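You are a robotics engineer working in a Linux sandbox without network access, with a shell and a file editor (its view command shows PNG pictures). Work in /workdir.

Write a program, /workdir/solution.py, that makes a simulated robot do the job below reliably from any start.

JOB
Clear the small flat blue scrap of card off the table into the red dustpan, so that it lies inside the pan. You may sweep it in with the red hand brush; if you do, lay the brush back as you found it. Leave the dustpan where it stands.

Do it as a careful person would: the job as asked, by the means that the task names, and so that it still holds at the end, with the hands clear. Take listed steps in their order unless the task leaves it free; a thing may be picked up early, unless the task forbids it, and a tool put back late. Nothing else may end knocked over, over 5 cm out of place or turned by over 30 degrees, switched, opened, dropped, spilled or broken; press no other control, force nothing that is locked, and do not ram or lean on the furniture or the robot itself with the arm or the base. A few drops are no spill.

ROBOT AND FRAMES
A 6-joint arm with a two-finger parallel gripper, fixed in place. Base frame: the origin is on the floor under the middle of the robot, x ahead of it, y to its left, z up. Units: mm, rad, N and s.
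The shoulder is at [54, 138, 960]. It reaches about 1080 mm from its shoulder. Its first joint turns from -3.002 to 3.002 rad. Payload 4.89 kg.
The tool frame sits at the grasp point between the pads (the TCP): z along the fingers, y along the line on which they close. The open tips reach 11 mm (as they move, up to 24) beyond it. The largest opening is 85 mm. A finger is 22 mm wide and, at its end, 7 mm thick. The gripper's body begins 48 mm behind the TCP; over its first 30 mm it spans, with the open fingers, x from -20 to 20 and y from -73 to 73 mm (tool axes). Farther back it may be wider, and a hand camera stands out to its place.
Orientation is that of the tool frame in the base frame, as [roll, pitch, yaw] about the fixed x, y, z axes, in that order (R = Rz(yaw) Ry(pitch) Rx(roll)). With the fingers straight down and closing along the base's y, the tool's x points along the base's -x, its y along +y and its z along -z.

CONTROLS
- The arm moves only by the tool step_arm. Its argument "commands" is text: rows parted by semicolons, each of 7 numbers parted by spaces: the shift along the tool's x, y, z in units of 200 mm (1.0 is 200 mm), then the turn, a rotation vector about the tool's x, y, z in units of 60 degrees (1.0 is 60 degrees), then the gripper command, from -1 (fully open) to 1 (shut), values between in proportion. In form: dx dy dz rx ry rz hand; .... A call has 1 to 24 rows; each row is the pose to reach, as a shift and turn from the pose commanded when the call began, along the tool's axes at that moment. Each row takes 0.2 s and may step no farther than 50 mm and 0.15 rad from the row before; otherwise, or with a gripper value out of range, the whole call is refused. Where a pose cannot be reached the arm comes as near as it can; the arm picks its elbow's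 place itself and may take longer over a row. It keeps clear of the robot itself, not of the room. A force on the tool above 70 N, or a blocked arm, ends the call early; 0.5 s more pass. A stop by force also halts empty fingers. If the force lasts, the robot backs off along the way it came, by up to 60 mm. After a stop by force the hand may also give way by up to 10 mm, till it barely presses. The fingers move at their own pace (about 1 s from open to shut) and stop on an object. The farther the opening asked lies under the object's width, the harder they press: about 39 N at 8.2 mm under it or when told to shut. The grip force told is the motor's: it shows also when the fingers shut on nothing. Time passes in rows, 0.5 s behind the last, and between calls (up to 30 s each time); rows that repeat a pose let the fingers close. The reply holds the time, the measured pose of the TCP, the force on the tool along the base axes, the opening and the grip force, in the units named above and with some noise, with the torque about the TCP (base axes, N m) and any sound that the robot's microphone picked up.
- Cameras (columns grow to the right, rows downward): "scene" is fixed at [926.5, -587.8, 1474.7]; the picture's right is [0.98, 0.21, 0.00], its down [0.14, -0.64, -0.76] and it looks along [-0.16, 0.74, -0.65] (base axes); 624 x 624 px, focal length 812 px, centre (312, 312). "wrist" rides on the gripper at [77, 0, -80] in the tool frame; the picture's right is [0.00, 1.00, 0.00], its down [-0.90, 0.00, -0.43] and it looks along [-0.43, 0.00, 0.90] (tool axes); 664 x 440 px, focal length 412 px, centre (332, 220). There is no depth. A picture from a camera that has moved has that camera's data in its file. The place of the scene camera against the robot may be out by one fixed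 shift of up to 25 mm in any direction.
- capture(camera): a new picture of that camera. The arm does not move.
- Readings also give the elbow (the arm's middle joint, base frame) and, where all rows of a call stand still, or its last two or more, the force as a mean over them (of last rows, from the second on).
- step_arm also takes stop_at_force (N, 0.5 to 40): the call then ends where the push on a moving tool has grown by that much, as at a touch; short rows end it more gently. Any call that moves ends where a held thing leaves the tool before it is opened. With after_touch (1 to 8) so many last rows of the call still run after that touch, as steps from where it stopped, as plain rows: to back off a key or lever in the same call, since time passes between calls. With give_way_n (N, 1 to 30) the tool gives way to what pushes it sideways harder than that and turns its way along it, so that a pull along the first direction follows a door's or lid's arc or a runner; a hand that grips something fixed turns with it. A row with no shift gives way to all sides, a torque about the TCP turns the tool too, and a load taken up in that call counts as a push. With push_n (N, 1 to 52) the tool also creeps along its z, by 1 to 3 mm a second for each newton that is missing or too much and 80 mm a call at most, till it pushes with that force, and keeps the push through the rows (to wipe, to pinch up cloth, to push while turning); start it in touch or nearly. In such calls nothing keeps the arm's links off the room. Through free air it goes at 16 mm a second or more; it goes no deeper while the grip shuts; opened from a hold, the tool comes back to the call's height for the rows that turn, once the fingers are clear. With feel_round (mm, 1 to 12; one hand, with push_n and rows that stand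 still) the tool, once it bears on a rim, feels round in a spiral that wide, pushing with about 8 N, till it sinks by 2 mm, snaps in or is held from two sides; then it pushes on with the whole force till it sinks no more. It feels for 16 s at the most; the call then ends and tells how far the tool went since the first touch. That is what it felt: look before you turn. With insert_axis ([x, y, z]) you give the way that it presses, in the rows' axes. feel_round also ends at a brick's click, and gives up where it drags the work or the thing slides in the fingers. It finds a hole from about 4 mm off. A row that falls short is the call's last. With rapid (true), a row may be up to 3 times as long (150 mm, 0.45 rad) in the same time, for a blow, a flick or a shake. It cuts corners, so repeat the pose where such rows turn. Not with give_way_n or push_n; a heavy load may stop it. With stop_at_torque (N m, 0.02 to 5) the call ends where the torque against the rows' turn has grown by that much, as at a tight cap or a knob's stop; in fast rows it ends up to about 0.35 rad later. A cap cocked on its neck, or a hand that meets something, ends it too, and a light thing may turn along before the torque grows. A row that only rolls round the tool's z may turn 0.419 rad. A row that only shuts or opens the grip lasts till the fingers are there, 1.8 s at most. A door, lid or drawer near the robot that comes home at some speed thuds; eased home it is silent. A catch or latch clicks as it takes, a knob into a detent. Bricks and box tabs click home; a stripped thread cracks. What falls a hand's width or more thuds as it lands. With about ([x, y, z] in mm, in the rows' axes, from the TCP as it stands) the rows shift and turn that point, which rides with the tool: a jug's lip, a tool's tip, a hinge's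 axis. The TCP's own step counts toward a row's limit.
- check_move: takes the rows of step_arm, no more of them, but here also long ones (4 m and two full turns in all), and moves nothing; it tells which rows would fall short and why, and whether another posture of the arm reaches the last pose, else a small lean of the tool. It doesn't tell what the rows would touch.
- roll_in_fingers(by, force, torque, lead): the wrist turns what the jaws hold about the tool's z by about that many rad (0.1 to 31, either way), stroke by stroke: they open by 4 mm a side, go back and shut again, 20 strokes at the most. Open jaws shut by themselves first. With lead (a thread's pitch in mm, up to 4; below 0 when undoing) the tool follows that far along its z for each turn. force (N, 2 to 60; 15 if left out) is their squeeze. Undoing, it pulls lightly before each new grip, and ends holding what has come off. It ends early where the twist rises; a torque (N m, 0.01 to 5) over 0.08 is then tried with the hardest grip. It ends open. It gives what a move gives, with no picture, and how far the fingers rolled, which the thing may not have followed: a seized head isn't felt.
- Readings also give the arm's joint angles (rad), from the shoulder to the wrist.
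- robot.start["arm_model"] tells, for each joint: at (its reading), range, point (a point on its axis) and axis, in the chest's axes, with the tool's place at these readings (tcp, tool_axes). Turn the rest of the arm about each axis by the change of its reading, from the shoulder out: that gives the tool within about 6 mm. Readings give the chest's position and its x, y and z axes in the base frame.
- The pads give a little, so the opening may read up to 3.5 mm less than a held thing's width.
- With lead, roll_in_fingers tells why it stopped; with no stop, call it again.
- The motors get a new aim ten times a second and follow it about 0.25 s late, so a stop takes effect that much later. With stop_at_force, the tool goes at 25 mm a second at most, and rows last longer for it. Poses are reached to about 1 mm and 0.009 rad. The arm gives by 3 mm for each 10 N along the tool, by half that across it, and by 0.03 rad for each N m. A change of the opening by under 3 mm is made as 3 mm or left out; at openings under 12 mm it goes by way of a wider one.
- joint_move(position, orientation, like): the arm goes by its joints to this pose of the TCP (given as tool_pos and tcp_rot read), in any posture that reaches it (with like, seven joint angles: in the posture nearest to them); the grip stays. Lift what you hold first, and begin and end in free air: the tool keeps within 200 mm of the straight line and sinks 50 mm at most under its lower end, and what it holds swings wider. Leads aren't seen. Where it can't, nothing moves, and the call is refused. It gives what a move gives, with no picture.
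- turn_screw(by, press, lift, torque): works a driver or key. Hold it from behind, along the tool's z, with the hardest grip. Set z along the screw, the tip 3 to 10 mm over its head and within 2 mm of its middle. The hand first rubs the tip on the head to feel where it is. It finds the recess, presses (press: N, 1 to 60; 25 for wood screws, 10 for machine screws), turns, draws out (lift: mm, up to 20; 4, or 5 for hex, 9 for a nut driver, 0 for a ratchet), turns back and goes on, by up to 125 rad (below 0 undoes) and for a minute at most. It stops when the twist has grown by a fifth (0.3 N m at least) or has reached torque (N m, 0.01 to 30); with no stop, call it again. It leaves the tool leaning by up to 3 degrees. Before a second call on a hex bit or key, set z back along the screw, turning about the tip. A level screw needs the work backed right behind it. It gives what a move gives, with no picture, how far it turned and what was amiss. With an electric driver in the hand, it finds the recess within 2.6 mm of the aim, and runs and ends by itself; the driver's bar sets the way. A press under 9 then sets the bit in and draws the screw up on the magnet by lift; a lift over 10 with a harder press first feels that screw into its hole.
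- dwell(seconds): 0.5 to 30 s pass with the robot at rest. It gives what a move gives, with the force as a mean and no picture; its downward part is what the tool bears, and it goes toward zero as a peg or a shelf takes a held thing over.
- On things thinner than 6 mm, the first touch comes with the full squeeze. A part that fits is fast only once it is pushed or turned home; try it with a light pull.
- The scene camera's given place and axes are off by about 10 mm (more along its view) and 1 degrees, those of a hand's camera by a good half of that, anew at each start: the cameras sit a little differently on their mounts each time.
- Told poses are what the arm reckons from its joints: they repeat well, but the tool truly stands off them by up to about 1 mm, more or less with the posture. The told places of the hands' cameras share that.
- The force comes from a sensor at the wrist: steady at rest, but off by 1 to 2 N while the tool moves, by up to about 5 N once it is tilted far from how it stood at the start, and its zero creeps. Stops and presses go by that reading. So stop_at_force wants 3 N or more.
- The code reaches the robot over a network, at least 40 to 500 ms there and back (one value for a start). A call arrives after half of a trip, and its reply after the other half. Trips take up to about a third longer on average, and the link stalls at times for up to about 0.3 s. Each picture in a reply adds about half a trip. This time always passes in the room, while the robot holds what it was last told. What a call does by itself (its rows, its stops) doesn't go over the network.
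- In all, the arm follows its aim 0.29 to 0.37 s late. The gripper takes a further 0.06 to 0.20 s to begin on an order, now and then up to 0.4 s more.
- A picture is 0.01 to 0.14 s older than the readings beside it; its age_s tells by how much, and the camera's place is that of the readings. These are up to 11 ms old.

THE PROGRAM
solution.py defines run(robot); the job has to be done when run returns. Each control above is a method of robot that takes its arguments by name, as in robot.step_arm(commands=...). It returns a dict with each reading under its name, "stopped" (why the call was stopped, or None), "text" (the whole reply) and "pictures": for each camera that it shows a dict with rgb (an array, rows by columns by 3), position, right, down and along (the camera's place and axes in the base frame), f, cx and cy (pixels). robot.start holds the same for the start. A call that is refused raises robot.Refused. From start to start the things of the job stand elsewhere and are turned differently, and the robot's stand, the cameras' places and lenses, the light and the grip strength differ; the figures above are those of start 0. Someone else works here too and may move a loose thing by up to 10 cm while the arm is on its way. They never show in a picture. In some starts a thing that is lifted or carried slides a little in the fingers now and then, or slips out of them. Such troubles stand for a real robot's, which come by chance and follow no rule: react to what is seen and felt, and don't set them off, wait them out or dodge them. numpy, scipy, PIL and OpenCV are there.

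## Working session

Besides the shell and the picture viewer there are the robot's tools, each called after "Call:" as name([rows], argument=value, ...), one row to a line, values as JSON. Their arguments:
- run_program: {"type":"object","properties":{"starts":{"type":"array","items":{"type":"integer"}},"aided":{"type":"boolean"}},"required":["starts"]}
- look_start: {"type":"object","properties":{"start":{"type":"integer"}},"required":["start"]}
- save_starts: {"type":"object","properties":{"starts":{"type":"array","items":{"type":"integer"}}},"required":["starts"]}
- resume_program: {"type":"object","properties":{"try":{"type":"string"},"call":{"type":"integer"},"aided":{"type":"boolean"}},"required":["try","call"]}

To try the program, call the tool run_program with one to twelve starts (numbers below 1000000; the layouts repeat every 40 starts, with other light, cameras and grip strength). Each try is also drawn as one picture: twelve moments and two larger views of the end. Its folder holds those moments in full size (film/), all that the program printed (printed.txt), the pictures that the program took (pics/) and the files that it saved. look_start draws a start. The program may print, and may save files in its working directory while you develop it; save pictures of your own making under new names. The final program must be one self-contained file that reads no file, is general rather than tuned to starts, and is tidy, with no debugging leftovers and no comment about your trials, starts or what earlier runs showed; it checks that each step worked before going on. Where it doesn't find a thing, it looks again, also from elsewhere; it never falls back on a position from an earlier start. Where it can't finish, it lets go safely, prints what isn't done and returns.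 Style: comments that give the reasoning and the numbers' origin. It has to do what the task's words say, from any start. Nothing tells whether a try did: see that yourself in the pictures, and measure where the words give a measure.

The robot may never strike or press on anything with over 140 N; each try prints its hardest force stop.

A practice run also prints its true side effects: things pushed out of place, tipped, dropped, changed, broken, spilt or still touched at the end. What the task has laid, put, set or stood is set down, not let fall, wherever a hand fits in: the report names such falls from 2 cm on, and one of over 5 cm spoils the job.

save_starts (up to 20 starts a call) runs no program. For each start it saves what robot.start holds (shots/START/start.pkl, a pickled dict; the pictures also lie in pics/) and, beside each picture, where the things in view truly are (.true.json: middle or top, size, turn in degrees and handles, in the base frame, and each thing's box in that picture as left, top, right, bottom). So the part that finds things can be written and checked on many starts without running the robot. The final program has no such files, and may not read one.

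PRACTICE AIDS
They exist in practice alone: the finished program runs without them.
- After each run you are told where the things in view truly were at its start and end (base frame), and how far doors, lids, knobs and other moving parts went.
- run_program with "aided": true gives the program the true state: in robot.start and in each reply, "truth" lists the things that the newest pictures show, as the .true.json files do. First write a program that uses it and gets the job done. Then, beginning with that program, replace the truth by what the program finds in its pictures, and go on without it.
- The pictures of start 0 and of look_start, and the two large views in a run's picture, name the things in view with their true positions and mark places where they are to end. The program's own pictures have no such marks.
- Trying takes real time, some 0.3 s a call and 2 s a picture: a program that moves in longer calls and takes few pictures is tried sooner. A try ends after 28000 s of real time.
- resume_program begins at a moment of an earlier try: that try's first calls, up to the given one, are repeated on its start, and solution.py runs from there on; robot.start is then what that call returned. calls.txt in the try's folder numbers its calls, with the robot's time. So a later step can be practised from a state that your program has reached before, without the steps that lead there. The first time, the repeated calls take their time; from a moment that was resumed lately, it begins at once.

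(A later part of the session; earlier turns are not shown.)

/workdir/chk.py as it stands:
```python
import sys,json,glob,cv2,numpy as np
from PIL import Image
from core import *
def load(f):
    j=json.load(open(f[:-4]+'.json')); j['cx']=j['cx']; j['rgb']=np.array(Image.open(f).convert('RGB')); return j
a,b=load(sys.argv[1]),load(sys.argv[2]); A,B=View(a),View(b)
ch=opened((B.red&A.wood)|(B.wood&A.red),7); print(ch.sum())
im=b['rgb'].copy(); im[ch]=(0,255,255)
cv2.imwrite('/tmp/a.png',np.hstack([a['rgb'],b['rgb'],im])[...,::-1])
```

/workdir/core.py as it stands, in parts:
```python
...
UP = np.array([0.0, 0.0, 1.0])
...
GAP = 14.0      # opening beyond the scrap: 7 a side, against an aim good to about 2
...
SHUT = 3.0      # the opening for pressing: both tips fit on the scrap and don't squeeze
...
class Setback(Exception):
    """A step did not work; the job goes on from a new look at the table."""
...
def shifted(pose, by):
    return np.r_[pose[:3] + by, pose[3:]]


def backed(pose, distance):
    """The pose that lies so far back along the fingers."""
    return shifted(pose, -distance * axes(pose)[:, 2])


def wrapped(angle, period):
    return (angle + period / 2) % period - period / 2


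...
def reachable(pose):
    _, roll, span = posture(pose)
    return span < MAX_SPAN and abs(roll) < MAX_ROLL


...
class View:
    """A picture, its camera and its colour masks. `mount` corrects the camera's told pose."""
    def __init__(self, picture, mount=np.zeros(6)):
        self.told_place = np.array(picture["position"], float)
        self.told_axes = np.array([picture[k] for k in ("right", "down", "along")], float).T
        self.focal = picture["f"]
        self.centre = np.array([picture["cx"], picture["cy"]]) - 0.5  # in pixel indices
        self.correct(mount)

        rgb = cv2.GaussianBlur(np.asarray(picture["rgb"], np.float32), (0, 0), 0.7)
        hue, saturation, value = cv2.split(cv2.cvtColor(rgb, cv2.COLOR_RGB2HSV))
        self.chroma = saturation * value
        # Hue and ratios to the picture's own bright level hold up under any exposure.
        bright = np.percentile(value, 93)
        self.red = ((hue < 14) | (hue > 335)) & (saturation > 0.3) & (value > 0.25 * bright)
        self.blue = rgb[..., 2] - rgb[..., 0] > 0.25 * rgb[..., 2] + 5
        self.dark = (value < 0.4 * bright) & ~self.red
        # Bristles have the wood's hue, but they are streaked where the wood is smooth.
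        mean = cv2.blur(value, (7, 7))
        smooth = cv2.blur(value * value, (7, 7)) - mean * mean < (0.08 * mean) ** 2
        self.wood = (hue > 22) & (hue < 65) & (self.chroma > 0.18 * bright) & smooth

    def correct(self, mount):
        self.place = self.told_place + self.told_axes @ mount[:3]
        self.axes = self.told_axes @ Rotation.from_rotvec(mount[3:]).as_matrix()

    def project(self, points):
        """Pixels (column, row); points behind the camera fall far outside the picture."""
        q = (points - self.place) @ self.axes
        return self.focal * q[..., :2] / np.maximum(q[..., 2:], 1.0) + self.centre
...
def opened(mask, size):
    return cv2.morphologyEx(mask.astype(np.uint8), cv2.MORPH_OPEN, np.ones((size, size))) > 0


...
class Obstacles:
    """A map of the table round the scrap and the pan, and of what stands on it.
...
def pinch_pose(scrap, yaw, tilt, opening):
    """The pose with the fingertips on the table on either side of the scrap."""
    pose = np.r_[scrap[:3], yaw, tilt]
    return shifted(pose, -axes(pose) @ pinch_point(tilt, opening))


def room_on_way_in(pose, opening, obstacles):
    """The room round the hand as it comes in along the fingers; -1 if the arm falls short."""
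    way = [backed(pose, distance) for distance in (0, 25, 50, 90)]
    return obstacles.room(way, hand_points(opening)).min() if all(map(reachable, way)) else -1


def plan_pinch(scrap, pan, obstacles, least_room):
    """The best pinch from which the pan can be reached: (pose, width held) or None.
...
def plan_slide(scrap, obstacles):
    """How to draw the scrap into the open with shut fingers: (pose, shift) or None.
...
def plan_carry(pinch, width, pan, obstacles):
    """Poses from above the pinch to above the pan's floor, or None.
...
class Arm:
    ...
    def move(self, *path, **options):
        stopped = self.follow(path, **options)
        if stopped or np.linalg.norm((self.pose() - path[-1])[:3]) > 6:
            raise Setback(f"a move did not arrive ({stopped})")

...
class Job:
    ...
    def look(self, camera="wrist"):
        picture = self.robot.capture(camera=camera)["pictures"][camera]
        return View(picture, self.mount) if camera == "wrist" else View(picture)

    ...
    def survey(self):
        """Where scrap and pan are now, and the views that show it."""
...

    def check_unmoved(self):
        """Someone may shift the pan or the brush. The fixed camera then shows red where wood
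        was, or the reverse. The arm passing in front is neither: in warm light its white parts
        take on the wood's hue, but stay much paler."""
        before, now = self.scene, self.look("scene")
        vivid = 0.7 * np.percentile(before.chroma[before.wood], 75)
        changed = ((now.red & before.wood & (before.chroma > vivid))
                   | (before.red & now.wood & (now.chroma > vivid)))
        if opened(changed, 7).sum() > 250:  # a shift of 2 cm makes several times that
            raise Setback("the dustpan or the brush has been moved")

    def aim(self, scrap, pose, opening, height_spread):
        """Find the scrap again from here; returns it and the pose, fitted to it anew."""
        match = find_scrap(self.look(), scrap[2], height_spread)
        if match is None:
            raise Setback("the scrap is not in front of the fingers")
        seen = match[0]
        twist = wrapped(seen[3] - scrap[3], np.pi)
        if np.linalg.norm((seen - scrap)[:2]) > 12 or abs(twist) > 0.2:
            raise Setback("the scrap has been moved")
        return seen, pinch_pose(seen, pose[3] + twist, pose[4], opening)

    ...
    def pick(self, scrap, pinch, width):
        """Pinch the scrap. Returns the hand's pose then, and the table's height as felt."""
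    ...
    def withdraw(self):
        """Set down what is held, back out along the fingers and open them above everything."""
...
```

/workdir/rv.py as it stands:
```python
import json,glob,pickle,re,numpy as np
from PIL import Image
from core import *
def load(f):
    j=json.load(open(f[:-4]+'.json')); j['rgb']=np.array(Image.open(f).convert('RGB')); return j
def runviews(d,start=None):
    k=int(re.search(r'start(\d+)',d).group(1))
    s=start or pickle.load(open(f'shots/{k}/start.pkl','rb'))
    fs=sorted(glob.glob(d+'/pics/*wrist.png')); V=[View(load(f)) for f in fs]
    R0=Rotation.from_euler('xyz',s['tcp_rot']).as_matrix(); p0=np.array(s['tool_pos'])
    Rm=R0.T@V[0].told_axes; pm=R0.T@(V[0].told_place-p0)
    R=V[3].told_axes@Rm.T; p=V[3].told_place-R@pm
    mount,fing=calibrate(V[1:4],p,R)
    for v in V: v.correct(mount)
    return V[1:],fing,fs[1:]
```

View /tmp/a.png

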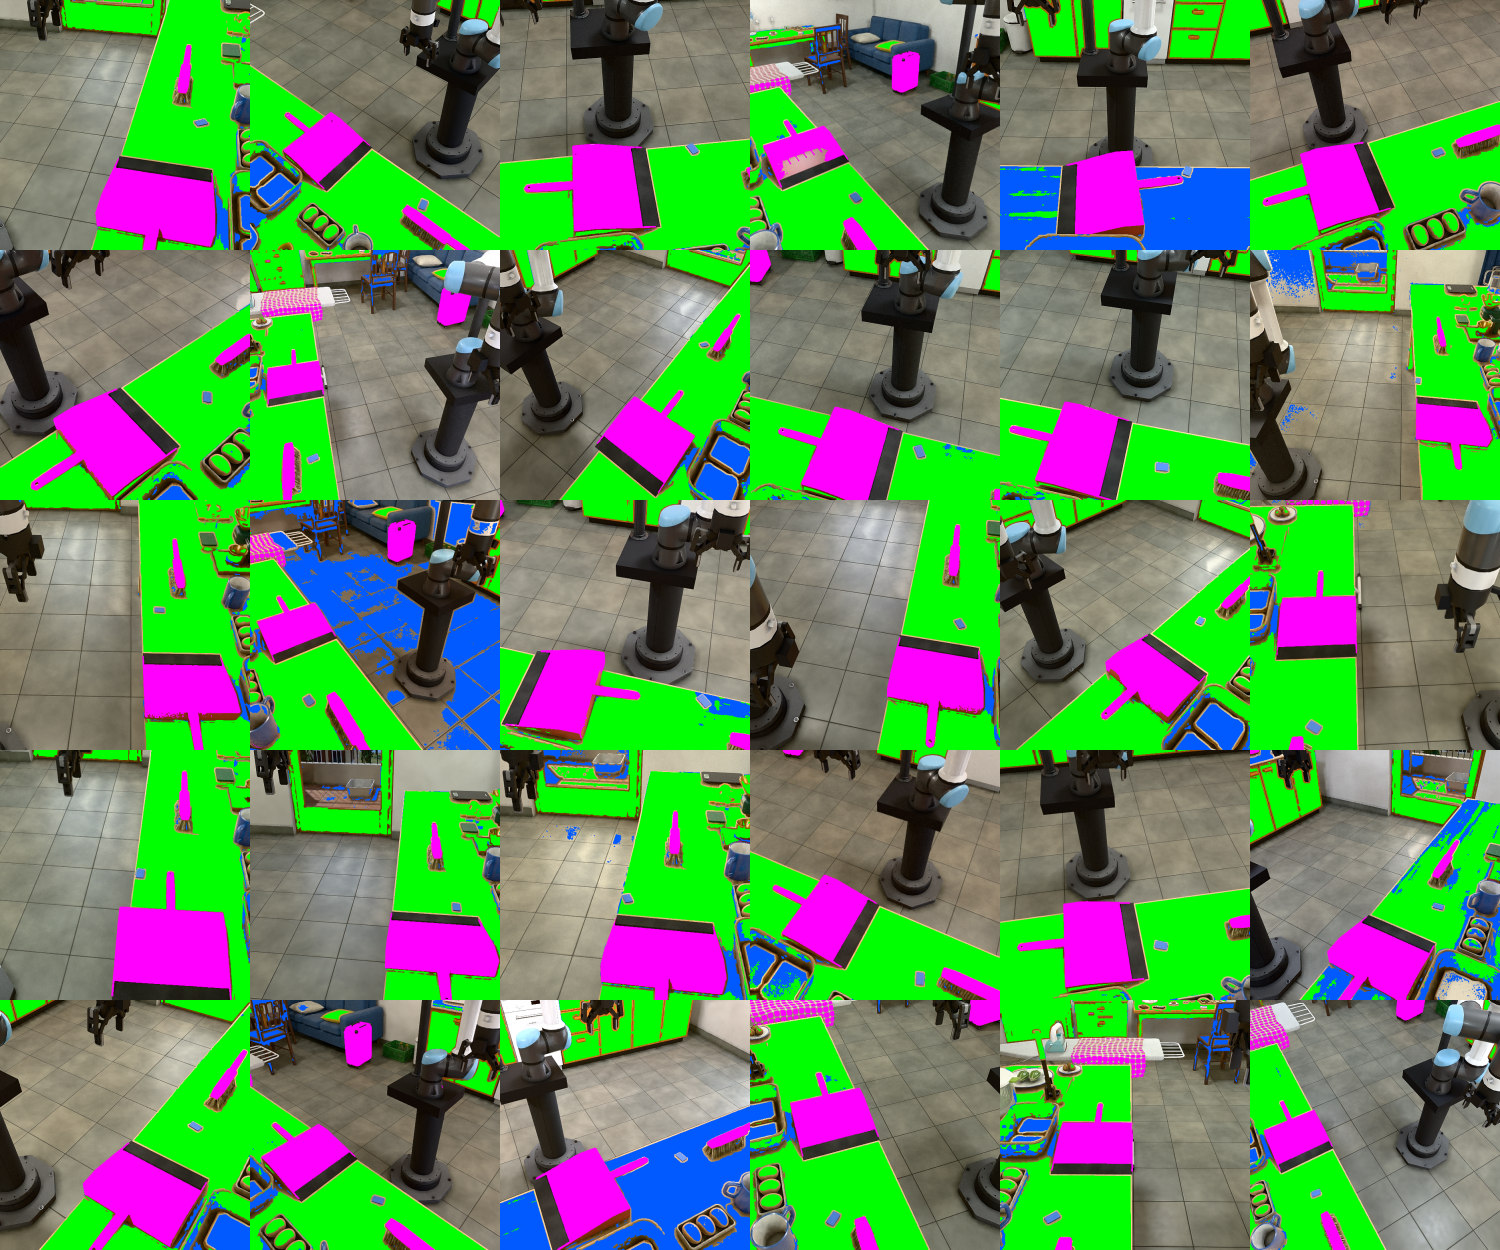

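```bash
cd /workdir && python - <<'E'
s=open('core.py').read()
old=s[s.index("        # Bristles have the wood's hue"):s.index("    def correct(self")]
new='''        # Bristles have the wood's hue, but they are streaked where the wood is smooth.
        mean = cv2.blur(value, (7, 7))
        smooth = cv2.blur(value * value, (7, 7)) - mean * mean < (0.08 * mean) ** 2
        self.wood = (hue > 22) & (hue < 65) & (self.chroma > 0.18 * bright) & smooth
        # In warm light the floor and the white arm take on that hue too, but they stay
        # duller and paler than the table, which makes up most of the bright wood.
        lit = self.wood & (value > 0.8 * bright)
        if lit.any():
            self.wood &= self.chroma > 0.45 * np.median(self.chroma[lit])
            self.wood &= saturation > 0.6 * np.median(saturation[lit])

'''
s=s.replace(old,new)
old=s[s.index("    def check_unmoved(self):"):s.index("    def aim(self")]
new='''    def check_unmoved(self):
        """Someone may shift the pan or the brush. The fixed camera then shows red where wood
        was, or the reverse; the arm passing in front is neither colour."""
        now = self.look("scene")
        changed = (now.red & self.scene.wood) | (now.wood & self.scene.red)
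        if opened(changed, 7).sum() > 250:  # a shift of 2 cm makes several times that
            raise Setback("the dustpan or the brush has been moved")

'''
s=s.replace(old,new)
open('core.py','w').write(s)
E
cat > t.py <<'E'
import pickle,cv2
from core import *
ims=[];w=[]
for k in range(30):
    s=pickle.load(open(f'shots/{k}/start.pkl','rb'))
    for cam,L,size in (('scene',ims,(150,150)),('wrist',w,(250,166))):
        p=s['pictures'][cam]; v=View(p)
        im=p['rgb'].copy(); im[v.wood]=(0,255,0); im[v.red]=(255,0,255)
        L.append(cv2.resize(im,size,interpolation=cv2.INTER_AREA))
cv2.imwrite('/tmp/a.png',np.vstack([np.hstack(ims[k:k+10]) for k in range(0,30,10)]+[np.hstack(w[k:k+6]) for k in range(0,30,6)])[...,::-1])
E
python t.py; cp /tmp/a.png /tmp/b.png; python chk.py runs/007_start13/pics/001_scene.png runs/007_start13/pics/019_scene.png; cat core.py tail.py > solution.py
```

```text
0
```

View /tmp/b.png

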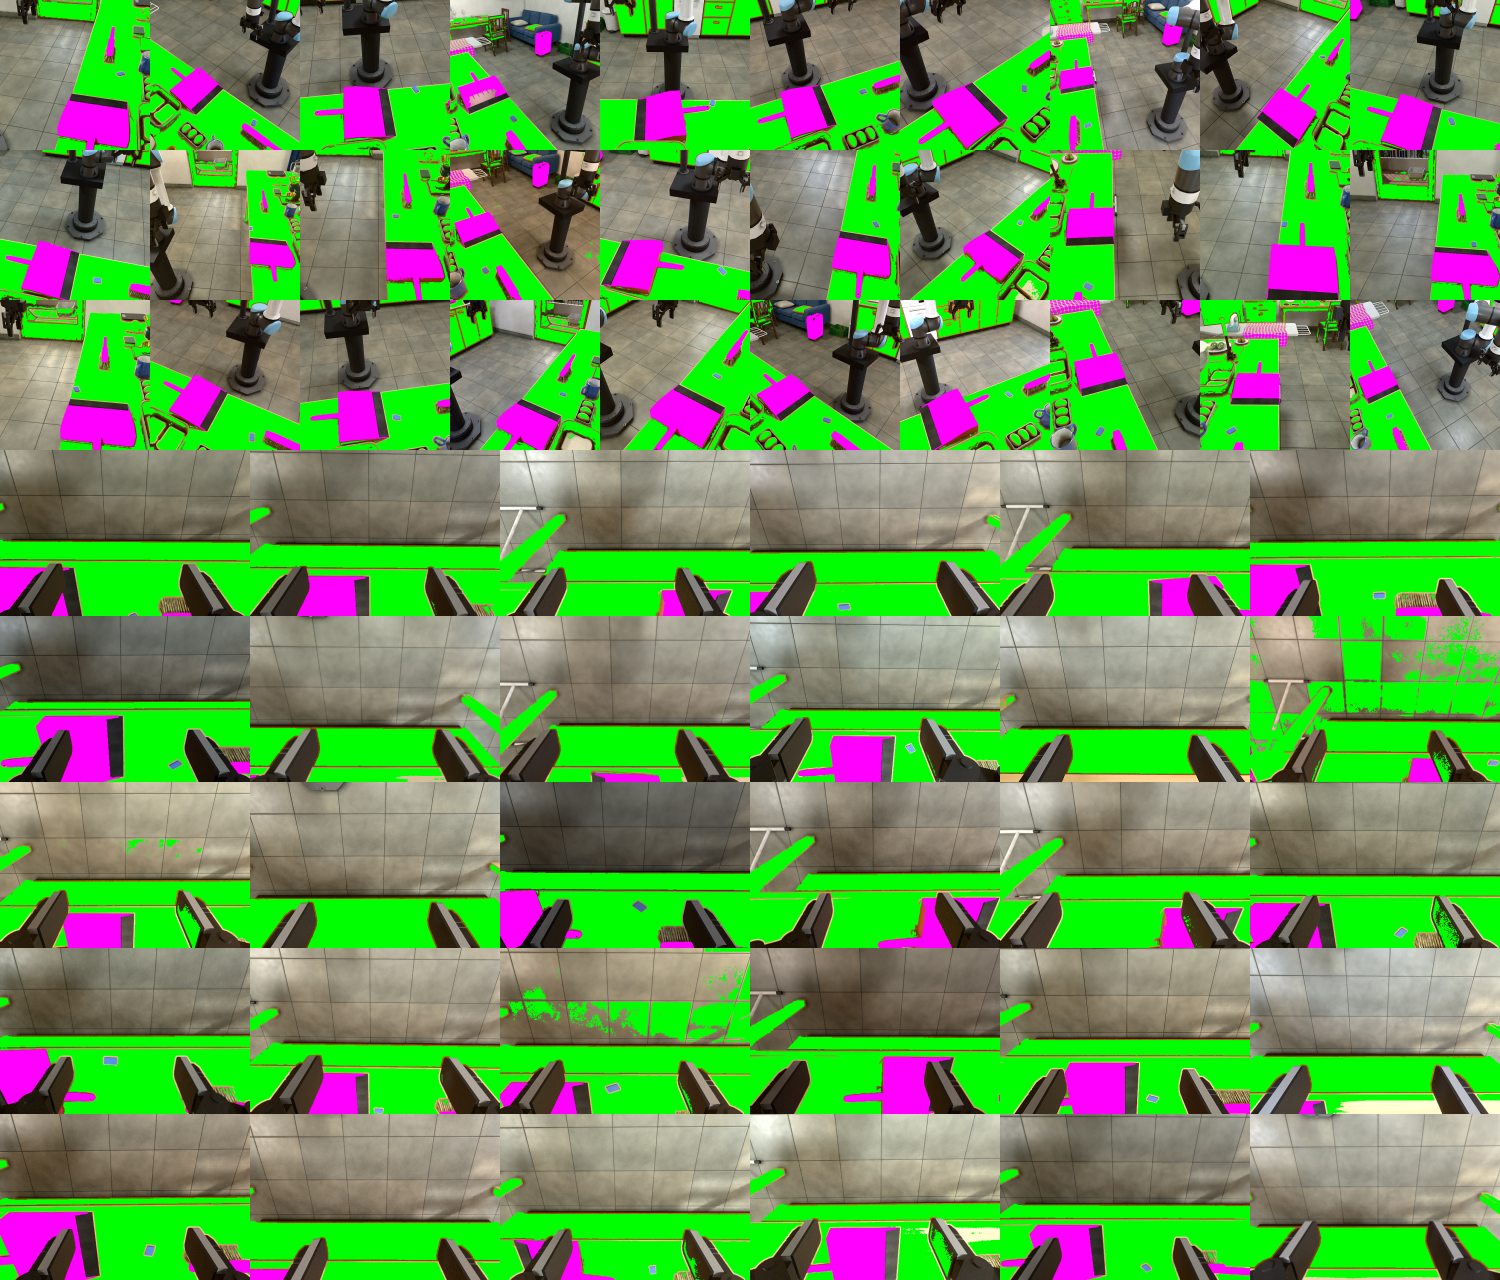

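Call:
run_program(starts=[13,42,44,51,58,60,66,65])

```text
start 13: the program ran to its end; ended at 88 s after 59 calls; force stops 0; side effects: none; picture: runs/008_start13/film.png
truly, at the start (base frame, mm): mosquito mat middle [925.0, 319.0, 862.0], turned -83.0 degrees; dustpan top [850.0, -20.0, 865.0], turned 90.0 degrees
truly, at the end (base frame, mm): mosquito mat middle [850.0, -11.0, 866.0], turned -85.0 degrees; dustpan top [850.0, -20.0, 865.0], turned 90.0 degrees; dustpan middle [850.0, -58.0, 892.0], turned 90.0 degrees; slice of bread middle [1083.0, -14.0, 873.0]; bread basket middle [1085.0, -70.0, 897.0], turned -90.0 degrees; egg middle [1070.0, 144.0, 885.0], turned 1.0 degrees; egg middle [1070.0, 190.0, 885.0], turned 1.0 degrees; slice of bread middle [1082.0, -127.0, 873.0]; egg tray middle [1070.0, 190.0, 871.0], turned -90.0 degrees; egg middle [1070.0, 236.0, 885.0], turned -1.0 degrees; blue mug middle [1053.0, 336.0, 906.0], turned -130.0 degrees
truly, parts that move: nutcracker lever turns from -100 (shut) to 6 (open) degrees: -100 at the start, -100 to -100 on the way, -100 at the end
Drawing the scrap into the open first.
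Done: the scrap lies inside the dustpan.

start 42: the program ran to its end; ended at 74 s after 57 calls; force stops 0; side effects: none; picture: runs/008_start42/film.png
truly, at the start (base frame, mm): mosquito mat middle [750.0, 155.0, 862.0], turned -158.0 degrees; dustpan top [850.0, -120.0, 865.0], turned 90.0 degrees
truly, at the end (base frame, mm): mosquito mat middle [852.0, -112.0, 866.0], turned -152.0 degrees; dustpan top [850.0, -120.0, 865.0], turned 90.0 degrees; dustpan middle [850.0, -158.0, 892.0], turned 90.0 degrees; slice of bread middle [1083.0, -114.0, 873.0]; bread basket middle [1085.0, -170.0, 897.0], turned -90.0 degrees; egg middle [1070.0, 44.0, 885.0], turned 1.0 degrees; egg middle [1070.0, 90.0, 885.0], turned 1.0 degrees; slice of bread middle [1082.0, -227.0, 873.0]; egg tray middle [1070.0, 90.0, 871.0], turned -90.0 degrees; egg middle [1070.0, 136.0, 885.0], turned -1.0 degrees; blue mug middle [1053.0, 236.0, 906.0], turned -130.0 degrees
truly, parts that move: nutcracker lever turns from -100 (shut) to 6 (open) degrees: -100 at the start, -100 to -100 on the way, -100 at the end
Setback: the scrap has been moved.
Done: the scrap lies inside the dustpan.

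start 44: the program ran to its end; ended at 50 s after 36 calls; force stops 0; side effects: none; picture: runs/008_start44/film.png
truly, at the start (base frame, mm): mosquito mat middle [802.0, 207.0, 862.0], turned -24.0 degrees; dustpan top [892.0, -32.0, 865.0], turned -85.0 degrees; dustpan middle [889.0, 6.0, 892.0], turned -85.0 degrees
truly, at the end (base frame, mm): mosquito mat middle [858.0, -45.0, 866.0], turned -47.0 degrees; dustpan top [892.0, -32.0, 865.0], turned -85.0 degrees; dustpan middle [889.0, 6.0, 892.0], turned -85.0 degrees; bread basket middle [1135.0, -70.0, 897.0], turned -90.0 degrees; slice of bread middle [1133.0, -14.0, 873.0]; egg tray middle [1120.0, 190.0, 871.0], turned -90.0 degrees
Done: the scrap lies inside the dustpan.

start 51: the program ran to its end; ended at 50 s after 34 calls; force stops 0; side effects: none; picture: runs/008_start51/film.png
truly, at the start (base frame, mm): mosquito mat middle [790.0, 100.0, 862.0], turned 82.0 degrees; dustpan top [893.0, -139.0, 865.0], turned 87.0 degrees; dustpan middle [891.0, -177.0, 892.0], turned 87.0 degrees
truly, at the end (base frame, mm): mosquito mat middle [892.0, -132.0, 866.0], turned 82.0 degrees; dustpan top [893.0, -139.0, 865.0], turned 87.0 degrees; dustpan middle [891.0, -177.0, 892.0], turned 87.0 degrees; bread basket middle [1135.0, -120.0, 897.0], turned -90.0 degrees; slice of bread middle [1133.0, -64.0, 873.0]; slice of bread middle [1132.0, -177.0, 873.0]
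Done: the scrap lies inside the dustpan.

start 58: the program ran to its end; ended at 238 s after 126 calls; force stops 0; side effects: none; picture: runs/008_start58/film.png
truly, at the start (base frame, mm): mosquito mat middle [797.0, 60.0, 862.0], turned 86.0 degrees; dustpan top [884.0, -186.0, 865.0], turned -88.0 degrees
truly, at the end (base frame, mm): mosquito mat middle [884.0, -200.0, 866.0], turned 87.0 degrees; dustpan top [884.0, -186.0, 865.0], turned -88.0 degrees; dustpan middle [883.0, -148.0, 892.0], turned -88.0 degrees; bread basket middle [1135.0, -170.0, 897.0], turned -90.0 degrees; slice of bread middle [1133.0, -114.0, 873.0]; slice of bread middle [1132.0, -227.0, 873.0]; egg middle [1120.0, 44.0, 885.0], turned 1.0 degrees; egg middle [1120.0, 90.0, 885.0], turned 1.0 degrees; egg tray middle [1120.0, 90.0, 871.0], turned -90.0 degrees; egg middle [1120.0, 136.0, 885.0], turned -1.0 degrees
truly, parts that move: coffee mill crank turns from 0 (shut) to 360 (open) degrees: -0.6 at the start, -0.6 to -0.6 on the way, -0.6 at the end
Setback: the scrap is not in front of the fingers.
Drawing the scrap into the open first.
Drawing the scrap into the open first.
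Drawing the scrap into the open first.
Done: the scrap lies inside the dustpan.

start 60: the program ran to its end; ended at 46 s after 34 calls; force stops 0; side effects: none; picture: runs/008_start60/film.png
truly, at the start (base frame, mm): mosquito mat middle [798.0, 134.0, 862.0], turned 112.0 degrees; dustpan top [900.0, -70.0, 865.0], turned 90.0 degrees
truly, at the end (base frame, mm): mosquito mat middle [902.0, -66.0, 866.0], turned 112.0 degrees; dustpan top [900.0, -70.0, 865.0], turned 90.0 degrees; dustpan middle [900.0, -108.0, 892.0], turned 90.0 degrees; bread basket middle [1135.0, -120.0, 897.0], turned -90.0 degrees; slice of bread middle [1133.0, -64.0, 873.0]; slice of bread middle [1132.0, -177.0, 873.0]
truly, parts that move: nutcracker lever turns from -100 (shut) to 6 (open) degrees: -100 at the start, -100 to -100 on the way, -100 at the end
Done: the scrap lies inside the dustpan.

start 66: the program ran to its end; ended at 55 s after 39 calls; force stops 0; side effects: mosquito mat tipped; picture: runs/008_start66/film.png
truly, at the start (base frame, mm): mosquito mat middle [936.0, 289.0, 862.0], turned -171.0 degrees; dustpan top [924.0, -51.0, 865.0], turned -91.0 degrees
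truly, at the end (base frame, mm): mosquito mat middle [994.0, -9.0, 865.0], turned 179.0 degrees; dustpan top [924.0, -51.0, 865.0], turned -91.0 degrees; dustpan middle [925.0, -13.0, 892.0], turned -91.0 degrees; slice of bread middle [1183.0, -14.0, 873.0]; bread basket middle [1185.0, -70.0, 897.0], turned -90.0 degrees; egg middle [1170.0, 144.0, 885.0], turned 1.0 degrees; slice of bread middle [1182.0, -127.0, 873.0]; egg middle [1170.0, 190.0, 885.0], turned 1.0 degrees; egg tray middle [1170.0, 190.0, 871.0], turned -90.0 degrees; nutcracker lever middle [1170.0, -306.0, 1070.0], turned to -100.0 degrees (shut -100.0, open 6.0)
truly, parts that move: nutcracker lever turns from -100 (shut) to 6 (open) degrees: -100 at the start, -100 to -100 on the way, -100 at the end
Setback: a move did not arrive (stopped in row 17: the held thing left the tool; the commanded pose is now the measured one).
Done: the scrap lies inside the dustpan.

start 65: the program ran to its end; ended at 46 s after 36 calls; force stops 0; side effects: none; picture: runs/008_start65/film.png
truly, at the start (base frame, mm): mosquito mat middle [811.0, 283.0, 862.0], turned -68.0 degrees; dustpan top [850.0, -20.0, 865.0], turned 90.0 degrees
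truly, at the end (base frame, mm): mosquito mat middle [848.0, -13.0, 866.0], turned -68.0 degrees; dustpan top [850.0, -20.0, 865.0], turned 90.0 degrees; dustpan middle [850.0, -58.0, 892.0], turned 90.0 degrees; bread basket middle [1085.0, -70.0, 897.0], turned -90.0 degrees; slice of bread middle [1083.0, -14.0, 873.0]; slice of bread middle [1082.0, -127.0, 873.0]; egg middle [1070.0, 144.0, 885.0], turned 1.0 degrees; egg tray middle [1070.0, 190.0, 871.0], turned -90.0 degrees
truly, parts that move: nutcracker lever turns from -100 (shut) to 6 (open) degrees: -100 at the start, -100 to -100 on the way, -100 at the end
Done: the scrap lies inside the dustpan.
```

```bash
cd /workdir/runs && for k in 66 58; do echo == $k; cut -c1-130 008_start$k/log.txt | grep -v "^  aim"; done; for k in 13 42 44 51 60 65; do echo == $k; grep -E "grip|held" 008_start$k/log.txt | tr -s ' \n' ' ' | sed 's/np.float64//g'; echo; done
```

```text
== 66
t 11.3 scrap [ 936.8  286.6  862.9 -171.6] pan [924.9 -47.1 862.9 269.6] mount [0.5 2.3 6.9]
 pinch (array([ 8.4, 12. ]), 22, 'room 26')
  grip (np.float64(36.0),) 36.4 0.0
  grip (np.float64(20.0),) 22.0 17.0
 picked t 31.9 [935.7 288.  887.    9.4  11.9] 22.0 17.0 [-0.3, -0.3, -0.6]
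 carry to [985.7 -57.8 904.  -13.5  11.9] lift max 71
  held 33.9 22.0 17.4 None
  held 37.9 22.0 17.7 None
  held 42.0 20.0 0.0 stopped in row 17: the held thing left the to
  held 44.8 20.0 0.1 None
  grip (85.0,) 85.2 0.1
t 55.3 scrap [991.1 -10.5 867.3 179.7] pan [920.7 -50.3 867.3 269.2] mount [0.5 2.3 6.9]
== 58
t 10.7 scrap [796.2  56.1 856.   85.8] pan [ 883.  -188.9  856.   271.2] mount [-3.8 -3.3  2.4]
 pinch (array([-94.2,  18. ]), 22, 'room 25')
  grip (np.float64(36.0),) 36.3 0.1
  grip (85.0,) 85.0 0.0
t 47.9 scrap [851.  -14.  855.1  86.9] pan [ 883.6 -188.9  855.1  271.3] mount [-3.8 -3.3  2.4]
 pinch None
 slide (array([ 0., 12.]), array([-36.2, 135.2,   0. ]), 'room 1')
  grip (3.0,) 4.3 0.1
 slid [812.4 119.8 887.2   1.9  12. ] [0.5, -0.3, 0.7]
  grip (85.0,) 84.6 0.0
t 94.2 scrap [846.6  18.7 854.   86.5] pan [ 883.7 -188.9  854.   271.3] mount [-3.8 -3.3  2.4]
 pinch None
 slide (array([ 0., 12.]), array([-25.9,  96.6,   0. ]), 'room 1')
  grip (3.0,) 2.3 0.1
 slid [816.9 113.8 887.6   1.   12. ] [0.5, 1.0, 0.3]
  grip (85.0,) 85.0 0.0
t 139.6 scrap [843.5  41.4 854.9  87.4] pan [ 883.9 -188.6  854.9  271.4] mount [-3.8 -3.3  2.4]
 pinch None
 slide (array([-30.,   0.]), array([50. , 86.6,  0. ]), 'room 12')
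  grip (3.0,) 3.1 0.1
 slid [893.4 127.5 887.8 -28.7  -0.1] [-0.4, -2.3, 5.8]
  grip (85.0,) 85.0 0.1
t 184.4 scrap [885.4 109.8 849.8  87. ] pan [ 884.7 -192.   849.8  271.3] mount [-3.8 -3.3  2.4]
 pinch (array([87.,  0.]), 22, 'room 28')
  grip (np.float64(36.0),) 35.9 0.1
  grip (np.float64(20.0),) 21.8 21.2
 picked t 211.1 [884.  106.3 884.7  87.1   0.1] 21.8 21.2 [0.8, 0.0, 1.6]
 carry to [ 885.  -202.   901.7   87.1    0.1] lift max 77
  held 213.2 21.8 21.1 None
  held 217.1 21.8 21.1 None
  held 223.3 21.8 20.9 None
  held 227.4 21.8 20.9 stopped in row 13: the force on the tool chan
  held 228.7 21.8 20.9 None
  grip (np.float64(34.0),) 33.9 0.0
 set t 230.4 [ 884.1 -202.1  888.8   87.1    0.1]
  held 233.4 33.9 0.0 None
  grip (85.0,) 85.0 0.1
== 13
 grip (3.0,) 2.8 0.1 grip (85.0,) 85.1 0.1 grip ((36.0),) 35.6 0.0 grip ((20.0),) 22.1 19.5 held 69.4 22.1 19.5 None held 71.8 22.1 19.8 None held 76.3 22.1 19.8 None held 79.5 22.1 19.7 stopped in row 12: the force on the tool chan held 80.6 22.1 19.2 None grip ((34.0),) 34.0 0.1 held 84.5 34.0 0.1 None grip (85.0,) 85.1 0.2 
== 42
 grip ((36.0),) 36.4 0.1 grip (85.0,) 85.3 0.0 grip ((36.0),) 36.4 0.1 grip ((20.0),) 22.1 18.2 held 56.7 22.1 17.6 None held 57.9 22.1 17.9 None held 62.1 22.1 17.5 None held 65.4 22.1 17.5 stopped in row 13: the force on the tool chan held 66.3 22.1 17.6 None grip ((34.0),) 34.3 0.1 held 70.3 34.3 0.0 None grip (85.0,) 85.3 0.2 
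== 44
 grip ((36.0),) 36.7 0.1 grip ((20.0),) 22.1 17.6 held 30.4 22.1 17.6 None held 32.1 22.1 18.2 None held 38.0 22.1 18.1 None held 41.5 22.1 18.2 stopped in row 13: the force on the tool chan held 42.5 22.1 18.5 None grip ((34.0),) 34.4 0.1 held 46.3 34.4 0.1 None grip (85.0,) 85.1 0.0 
== 51
 grip ((36.0),) 36.4 0.1 grip ((20.0),) 22.0 19.0 held 30.0 22.0 19.2 None held 32.0 22.0 18.8 None held 36.9 22.0 18.5 None held 40.5 22.0 19.0 stopped in row 13: the force on the tool chan held 41.6 22.0 18.6 None grip ((34.0),) 34.0 0.1 held 45.8 34.0 0.2 None grip (85.0,) 85.2 0.0 
== 60
 grip ((36.0),) 36.8 0.2 grip ((20.0),) 22.1 18.6 held 28.4 22.1 18.4 None held 29.8 22.1 18.1 None held 34.2 22.1 17.7 None held 37.5 22.1 18.2 stopped in row 13: the force on the tool chan held 38.5 22.1 18.1 None grip ((34.0),) 34.0 0.1 held 42.6 34.0 0.2 None grip (85.0,) 85.2 0.1 
== 65
 grip ((36.0),) 36.8 0.1 grip ((20.0),) 22.1 17.5 held 28.0 22.1 18.1 None held 30.4 22.1 18.1 None held 34.7 22.1 17.6 None held 37.8 22.1 17.2 stopped in row 12: the force on the tool chan held 38.8 22.1 17.4 None grip ((34.0),) 34.0 0.0 held 42.9 34.4 0.2 None grip (85.0,) 85.3 0.0 
```

View /workdir/runs/008_start66/film.png

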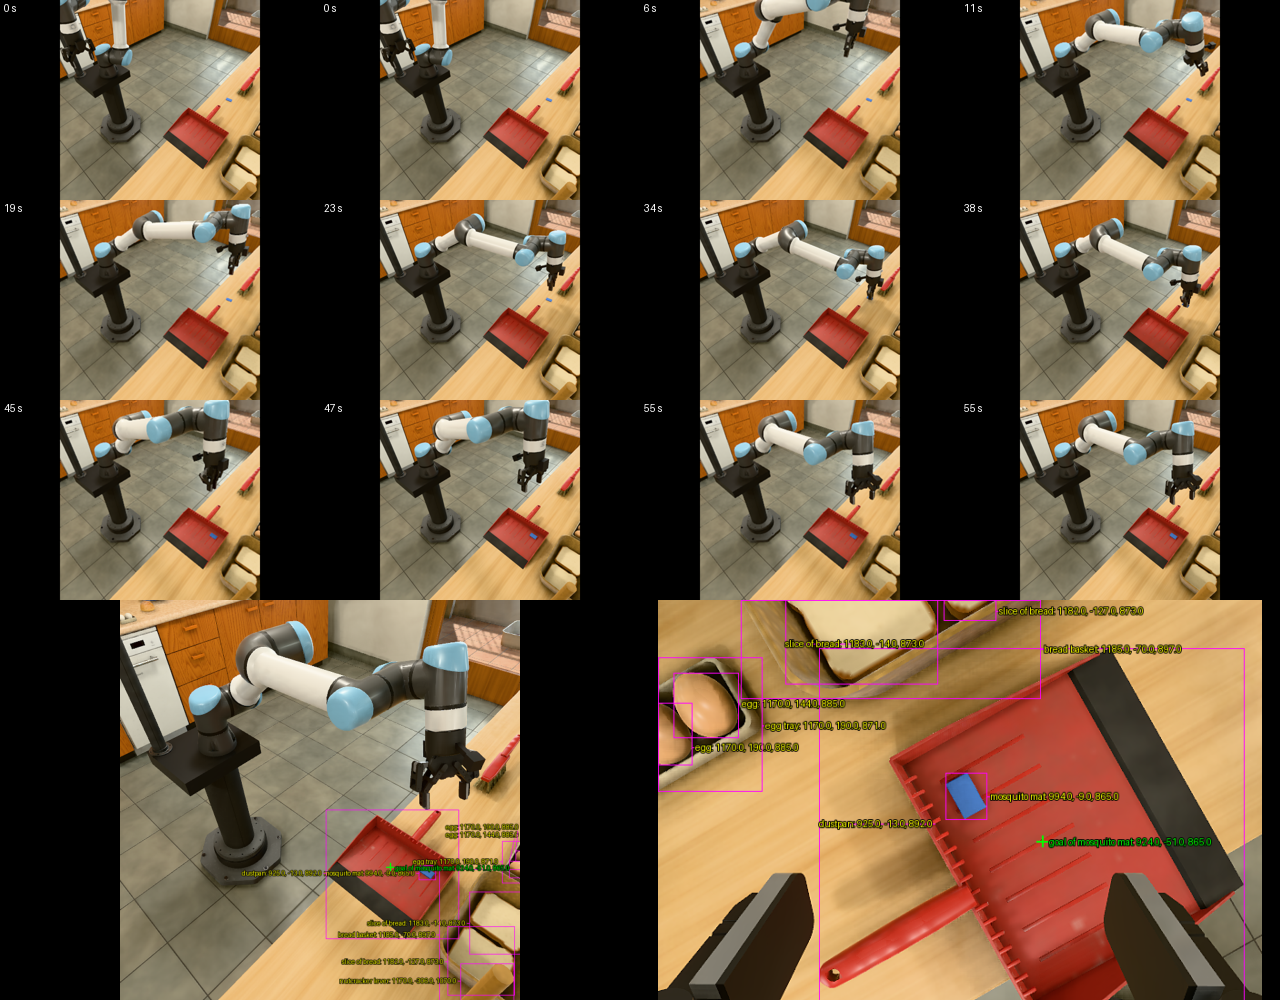

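View /workdir/runs/008_start58/film.png

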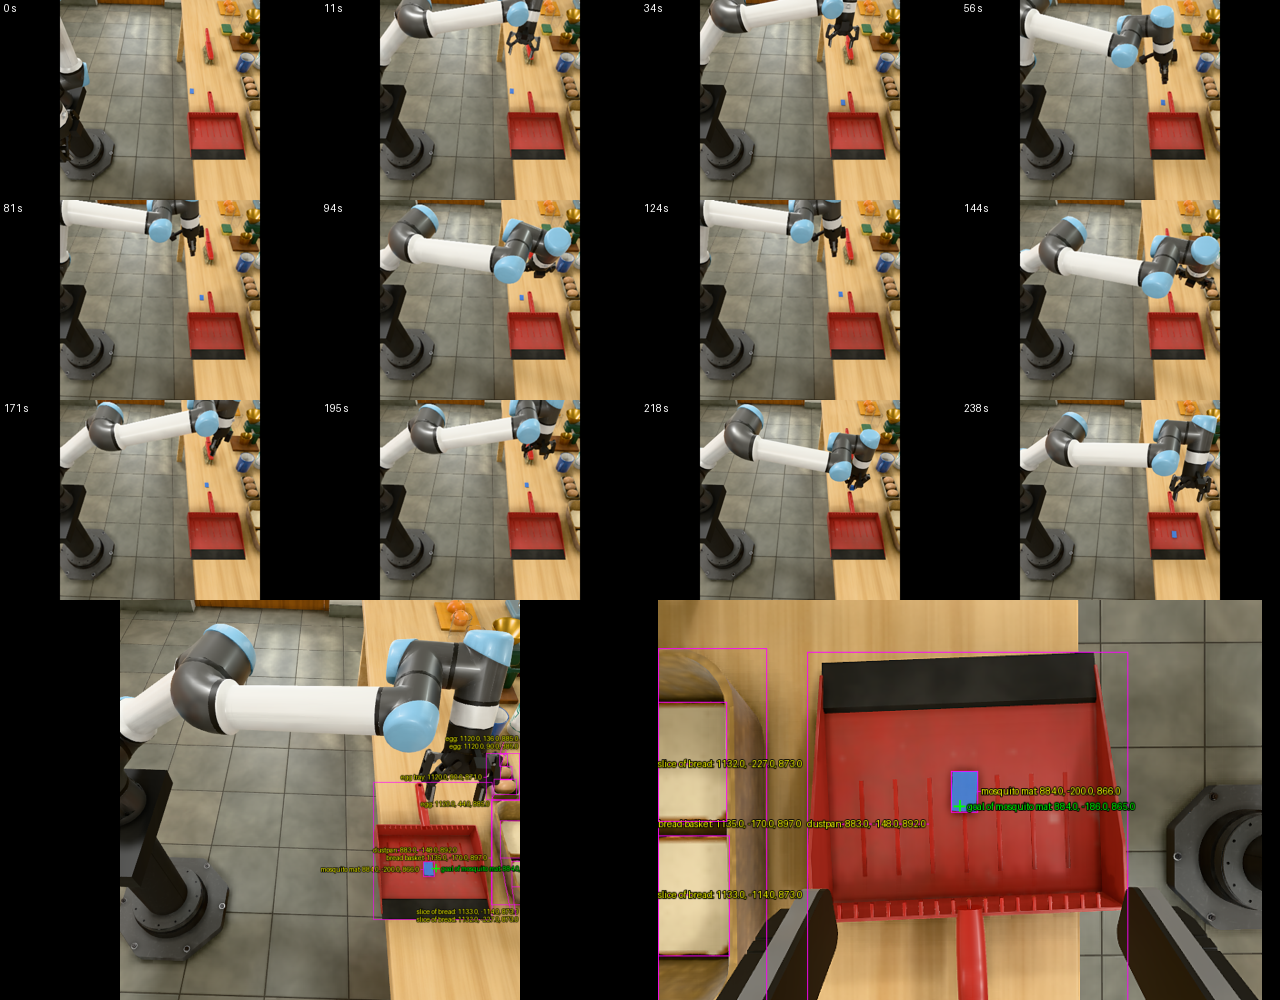

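```bash
cd /workdir && cat > showob.py <<'E'
import sys,pickle,glob,cv2,numpy as np
from rv import load
from core import *
np.set_printoptions(precision=0,suppress=True,linewidth=200)
def rebuild(d,n):
    vs,fing,scrap,pan=pickle.load(open(f'{d}/obst{n}.pkl','rb'))
    fs=sorted(glob.glob(d+'/pics/*wrist.png')); import json
    P=np.array([json.load(open(f[:-4]+'.json'))['position'] for f in fs])
    # the latest run of pictures that matches all places in order
    best=None;cands=[]
    for i in range(len(fs)-len(vs)+1):
        e=max(np.abs(P[i+j]-v[0]).max() for j,v in enumerate(vs)); cands.append((e,i))
    i=min(cands)[1]; V=[]
    for j,v in enumerate(vs):
        w=View(load(fs[i+j])); w.place,w.axes=v[1],v[2]; w.file=fs[i+j]; V.append(w)
    return V,fing,scrap,pan
def picture(ob,scrap,pan,P,S,label):
    im=cv2.applyColorMap((ob.heights*2.5).astype(np.uint8),cv2.COLORMAP_JET); im[ob.to_edge<0]//=3; im=cv2.resize(im,None,fx=2.5,fy=2.5,interpolation=cv2.INTER_NEAREST)
    px=lambda p:(int((p[1]-ob.origin[1])/2),int((p[0]-ob.origin[0])/2))
    cv2.circle(im,px(scrap),7,(255,255,255))
    if P:
        for p in plan_carry(*P,pan,ob): cv2.circle(im,px(p),1,(255,255,255) if p[2]-P[0][2]<45 else (255,0,255),-1)
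    if S: cv2.line(im,px(scrap),px(scrap[:3]+S[1]),(0,255,0))
    cv2.putText(im,label,(3,15),0,.5,(255,255,255)); c=np.zeros((270,500,3),np.uint8); c[:im.shape[0],:im.shape[1]]=im[:270,:500]; return c
if __name__=='__main__':
    ims=[]
    for a in sys.argv[1:]:
        d,n=a.split(':'); V,fing,scrap,pan=rebuild('runs/'+d,n)
        ob=Obstacles(V,fing,scrap,pan); P=plan_pinch(scrap,pan,ob,10); S=None if P else plan_slide(scrap,ob)
        print(a,len(V),[v.file[-13:-10] for v in V],P and (np.degrees(P[0][3:]),int(P[1]),int(room_on_way_in(P[0],P[1]+GAP,ob))),S and (np.degrees(S[0][3:]),S[1],int(room_on_way_in(shifted(S[0],4*UP),SHUT,ob))))
        ims.append(picture(ob,scrap,pan,P,S,a))
    while len(ims)%3: ims.append(ims[0]*0)
    cv2.imwrite('/tmp/a.png',np.vstack([np.hstack(ims[k:k+3]) for k in range(0,len(ims),3)]))
E
ls runs/008_start58/*.pkl runs/008_start66/*.pkl; python showob.py 008_start58:2 008_start58:4 008_start58:6 008_start58:8 008_start58:10 008_start66:1
```

```text
runs/008_start58/obst1.pkl
runs/008_start58/obst10.pkl
runs/008_start58/obst2.pkl
runs/008_start58/obst3.pkl
runs/008_start58/obst4.pkl
runs/008_start58/obst5.pkl
runs/008_start58/obst6.pkl
runs/008_start58/obst7.pkl
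runs/008_start58/obst8.pkl
runs/008_start58/obst9.pkl
runs/008_start66/obst1.pkl
runs/008_start66/obst2.pkl
008_start58:2 5 ['003', '005', '008', '011', '013'] (array([-94.,  18.]), 22, 25) None
008_start58:4 5 ['027', '030', '032', '035', '037'] None (array([ 0., 12.]), array([-36., 135.,   0.]), 0)
008_start58:6 5 ['057', '059', '062', '065', '067'] None (array([ 0., 12.]), array([-26.,  97.,   0.]), 0)
008_start58:8 5 ['085', '087', '090', '092', '095'] None (array([-30.,   0.]), array([50., 87.,  0.]), 11)
008_start58:10 5 ['113', '115', '117', '120', '122'] (array([87.,  0.]), 22, 28) None
008_start66:1 4 ['003', '005', '008', '011'] (array([ 8., 24.]), 22, 16) None
```

View /tmp/a.png

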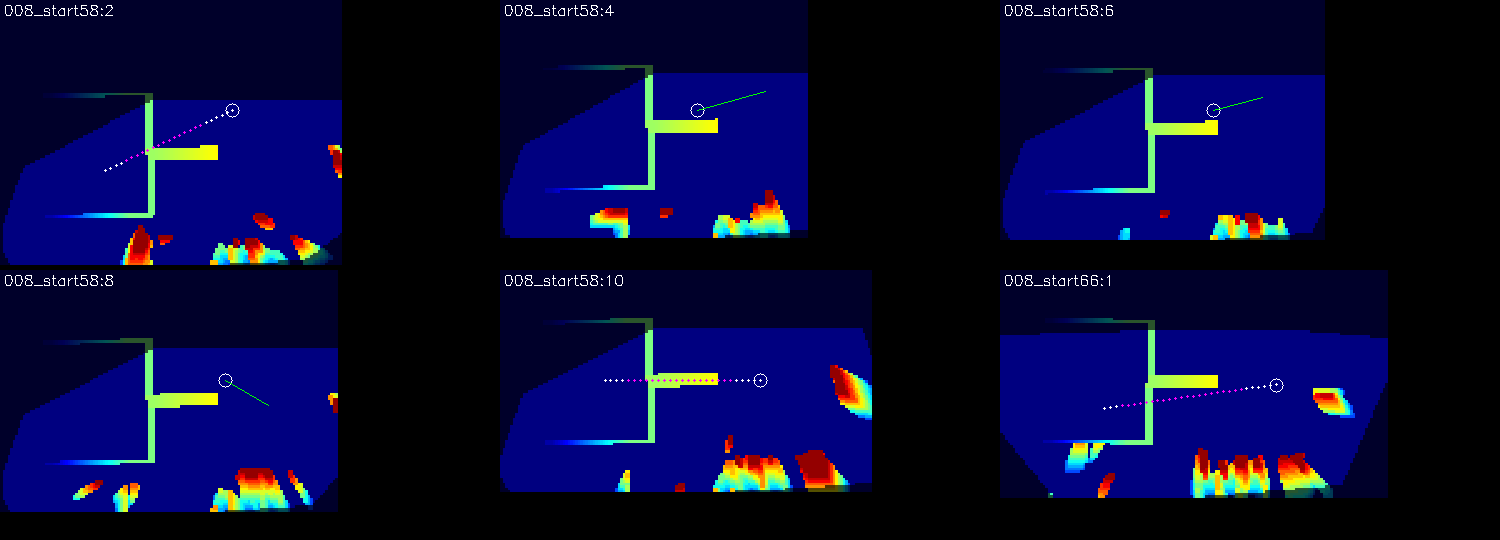

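```bash
cd /workdir && cat > probe3.py <<'E'


# PROBE: leaning grip, carried to and fro
def run(robot):
    job=Job(robot); arm=job.arm
    views,scrap,pan=job.survey()
    for tilt in (24,0):
        yaw=wrapped(scrap[3],np.pi); width=22.
        pose=pinch_pose(scrap,yaw,np.radians(tilt),width+GAP)
        if not reachable(backed(pose,90)): print('unreachable',tilt); continue
        try:
            pose,table=job.pick(scrap,pose,width)
            a=shifted(pose,17*UP); b=a+[20,-70,0,-0.8*np.sign(yaw),0]
            arm.move(a,stride=6); t0=arm.reading['time_s']; out=[]
            for k in range(6):
                v=job.look(); ys,xs=np.nonzero(opened(v.blue,3)); out.append('%.1f,%.1f,%d'%(xs.mean(),ys.mean(),len(xs)))
                arm.move(b,a,stride=15)
            print(tilt,'held for %.0f s'%(arm.reading['time_s']-t0),arm.reading['grasp_force'],out)
        except Setback as e:
            print(tilt,'lost at %.1f'%(arm.reading['time_s']-t0),str(e)[:60],out)
        job.withdraw()
        if tilt: views,scrap,pan=job.survey()
E
cat core.py tail.py probe3.py > solution.py
```

```text
(no output)
```

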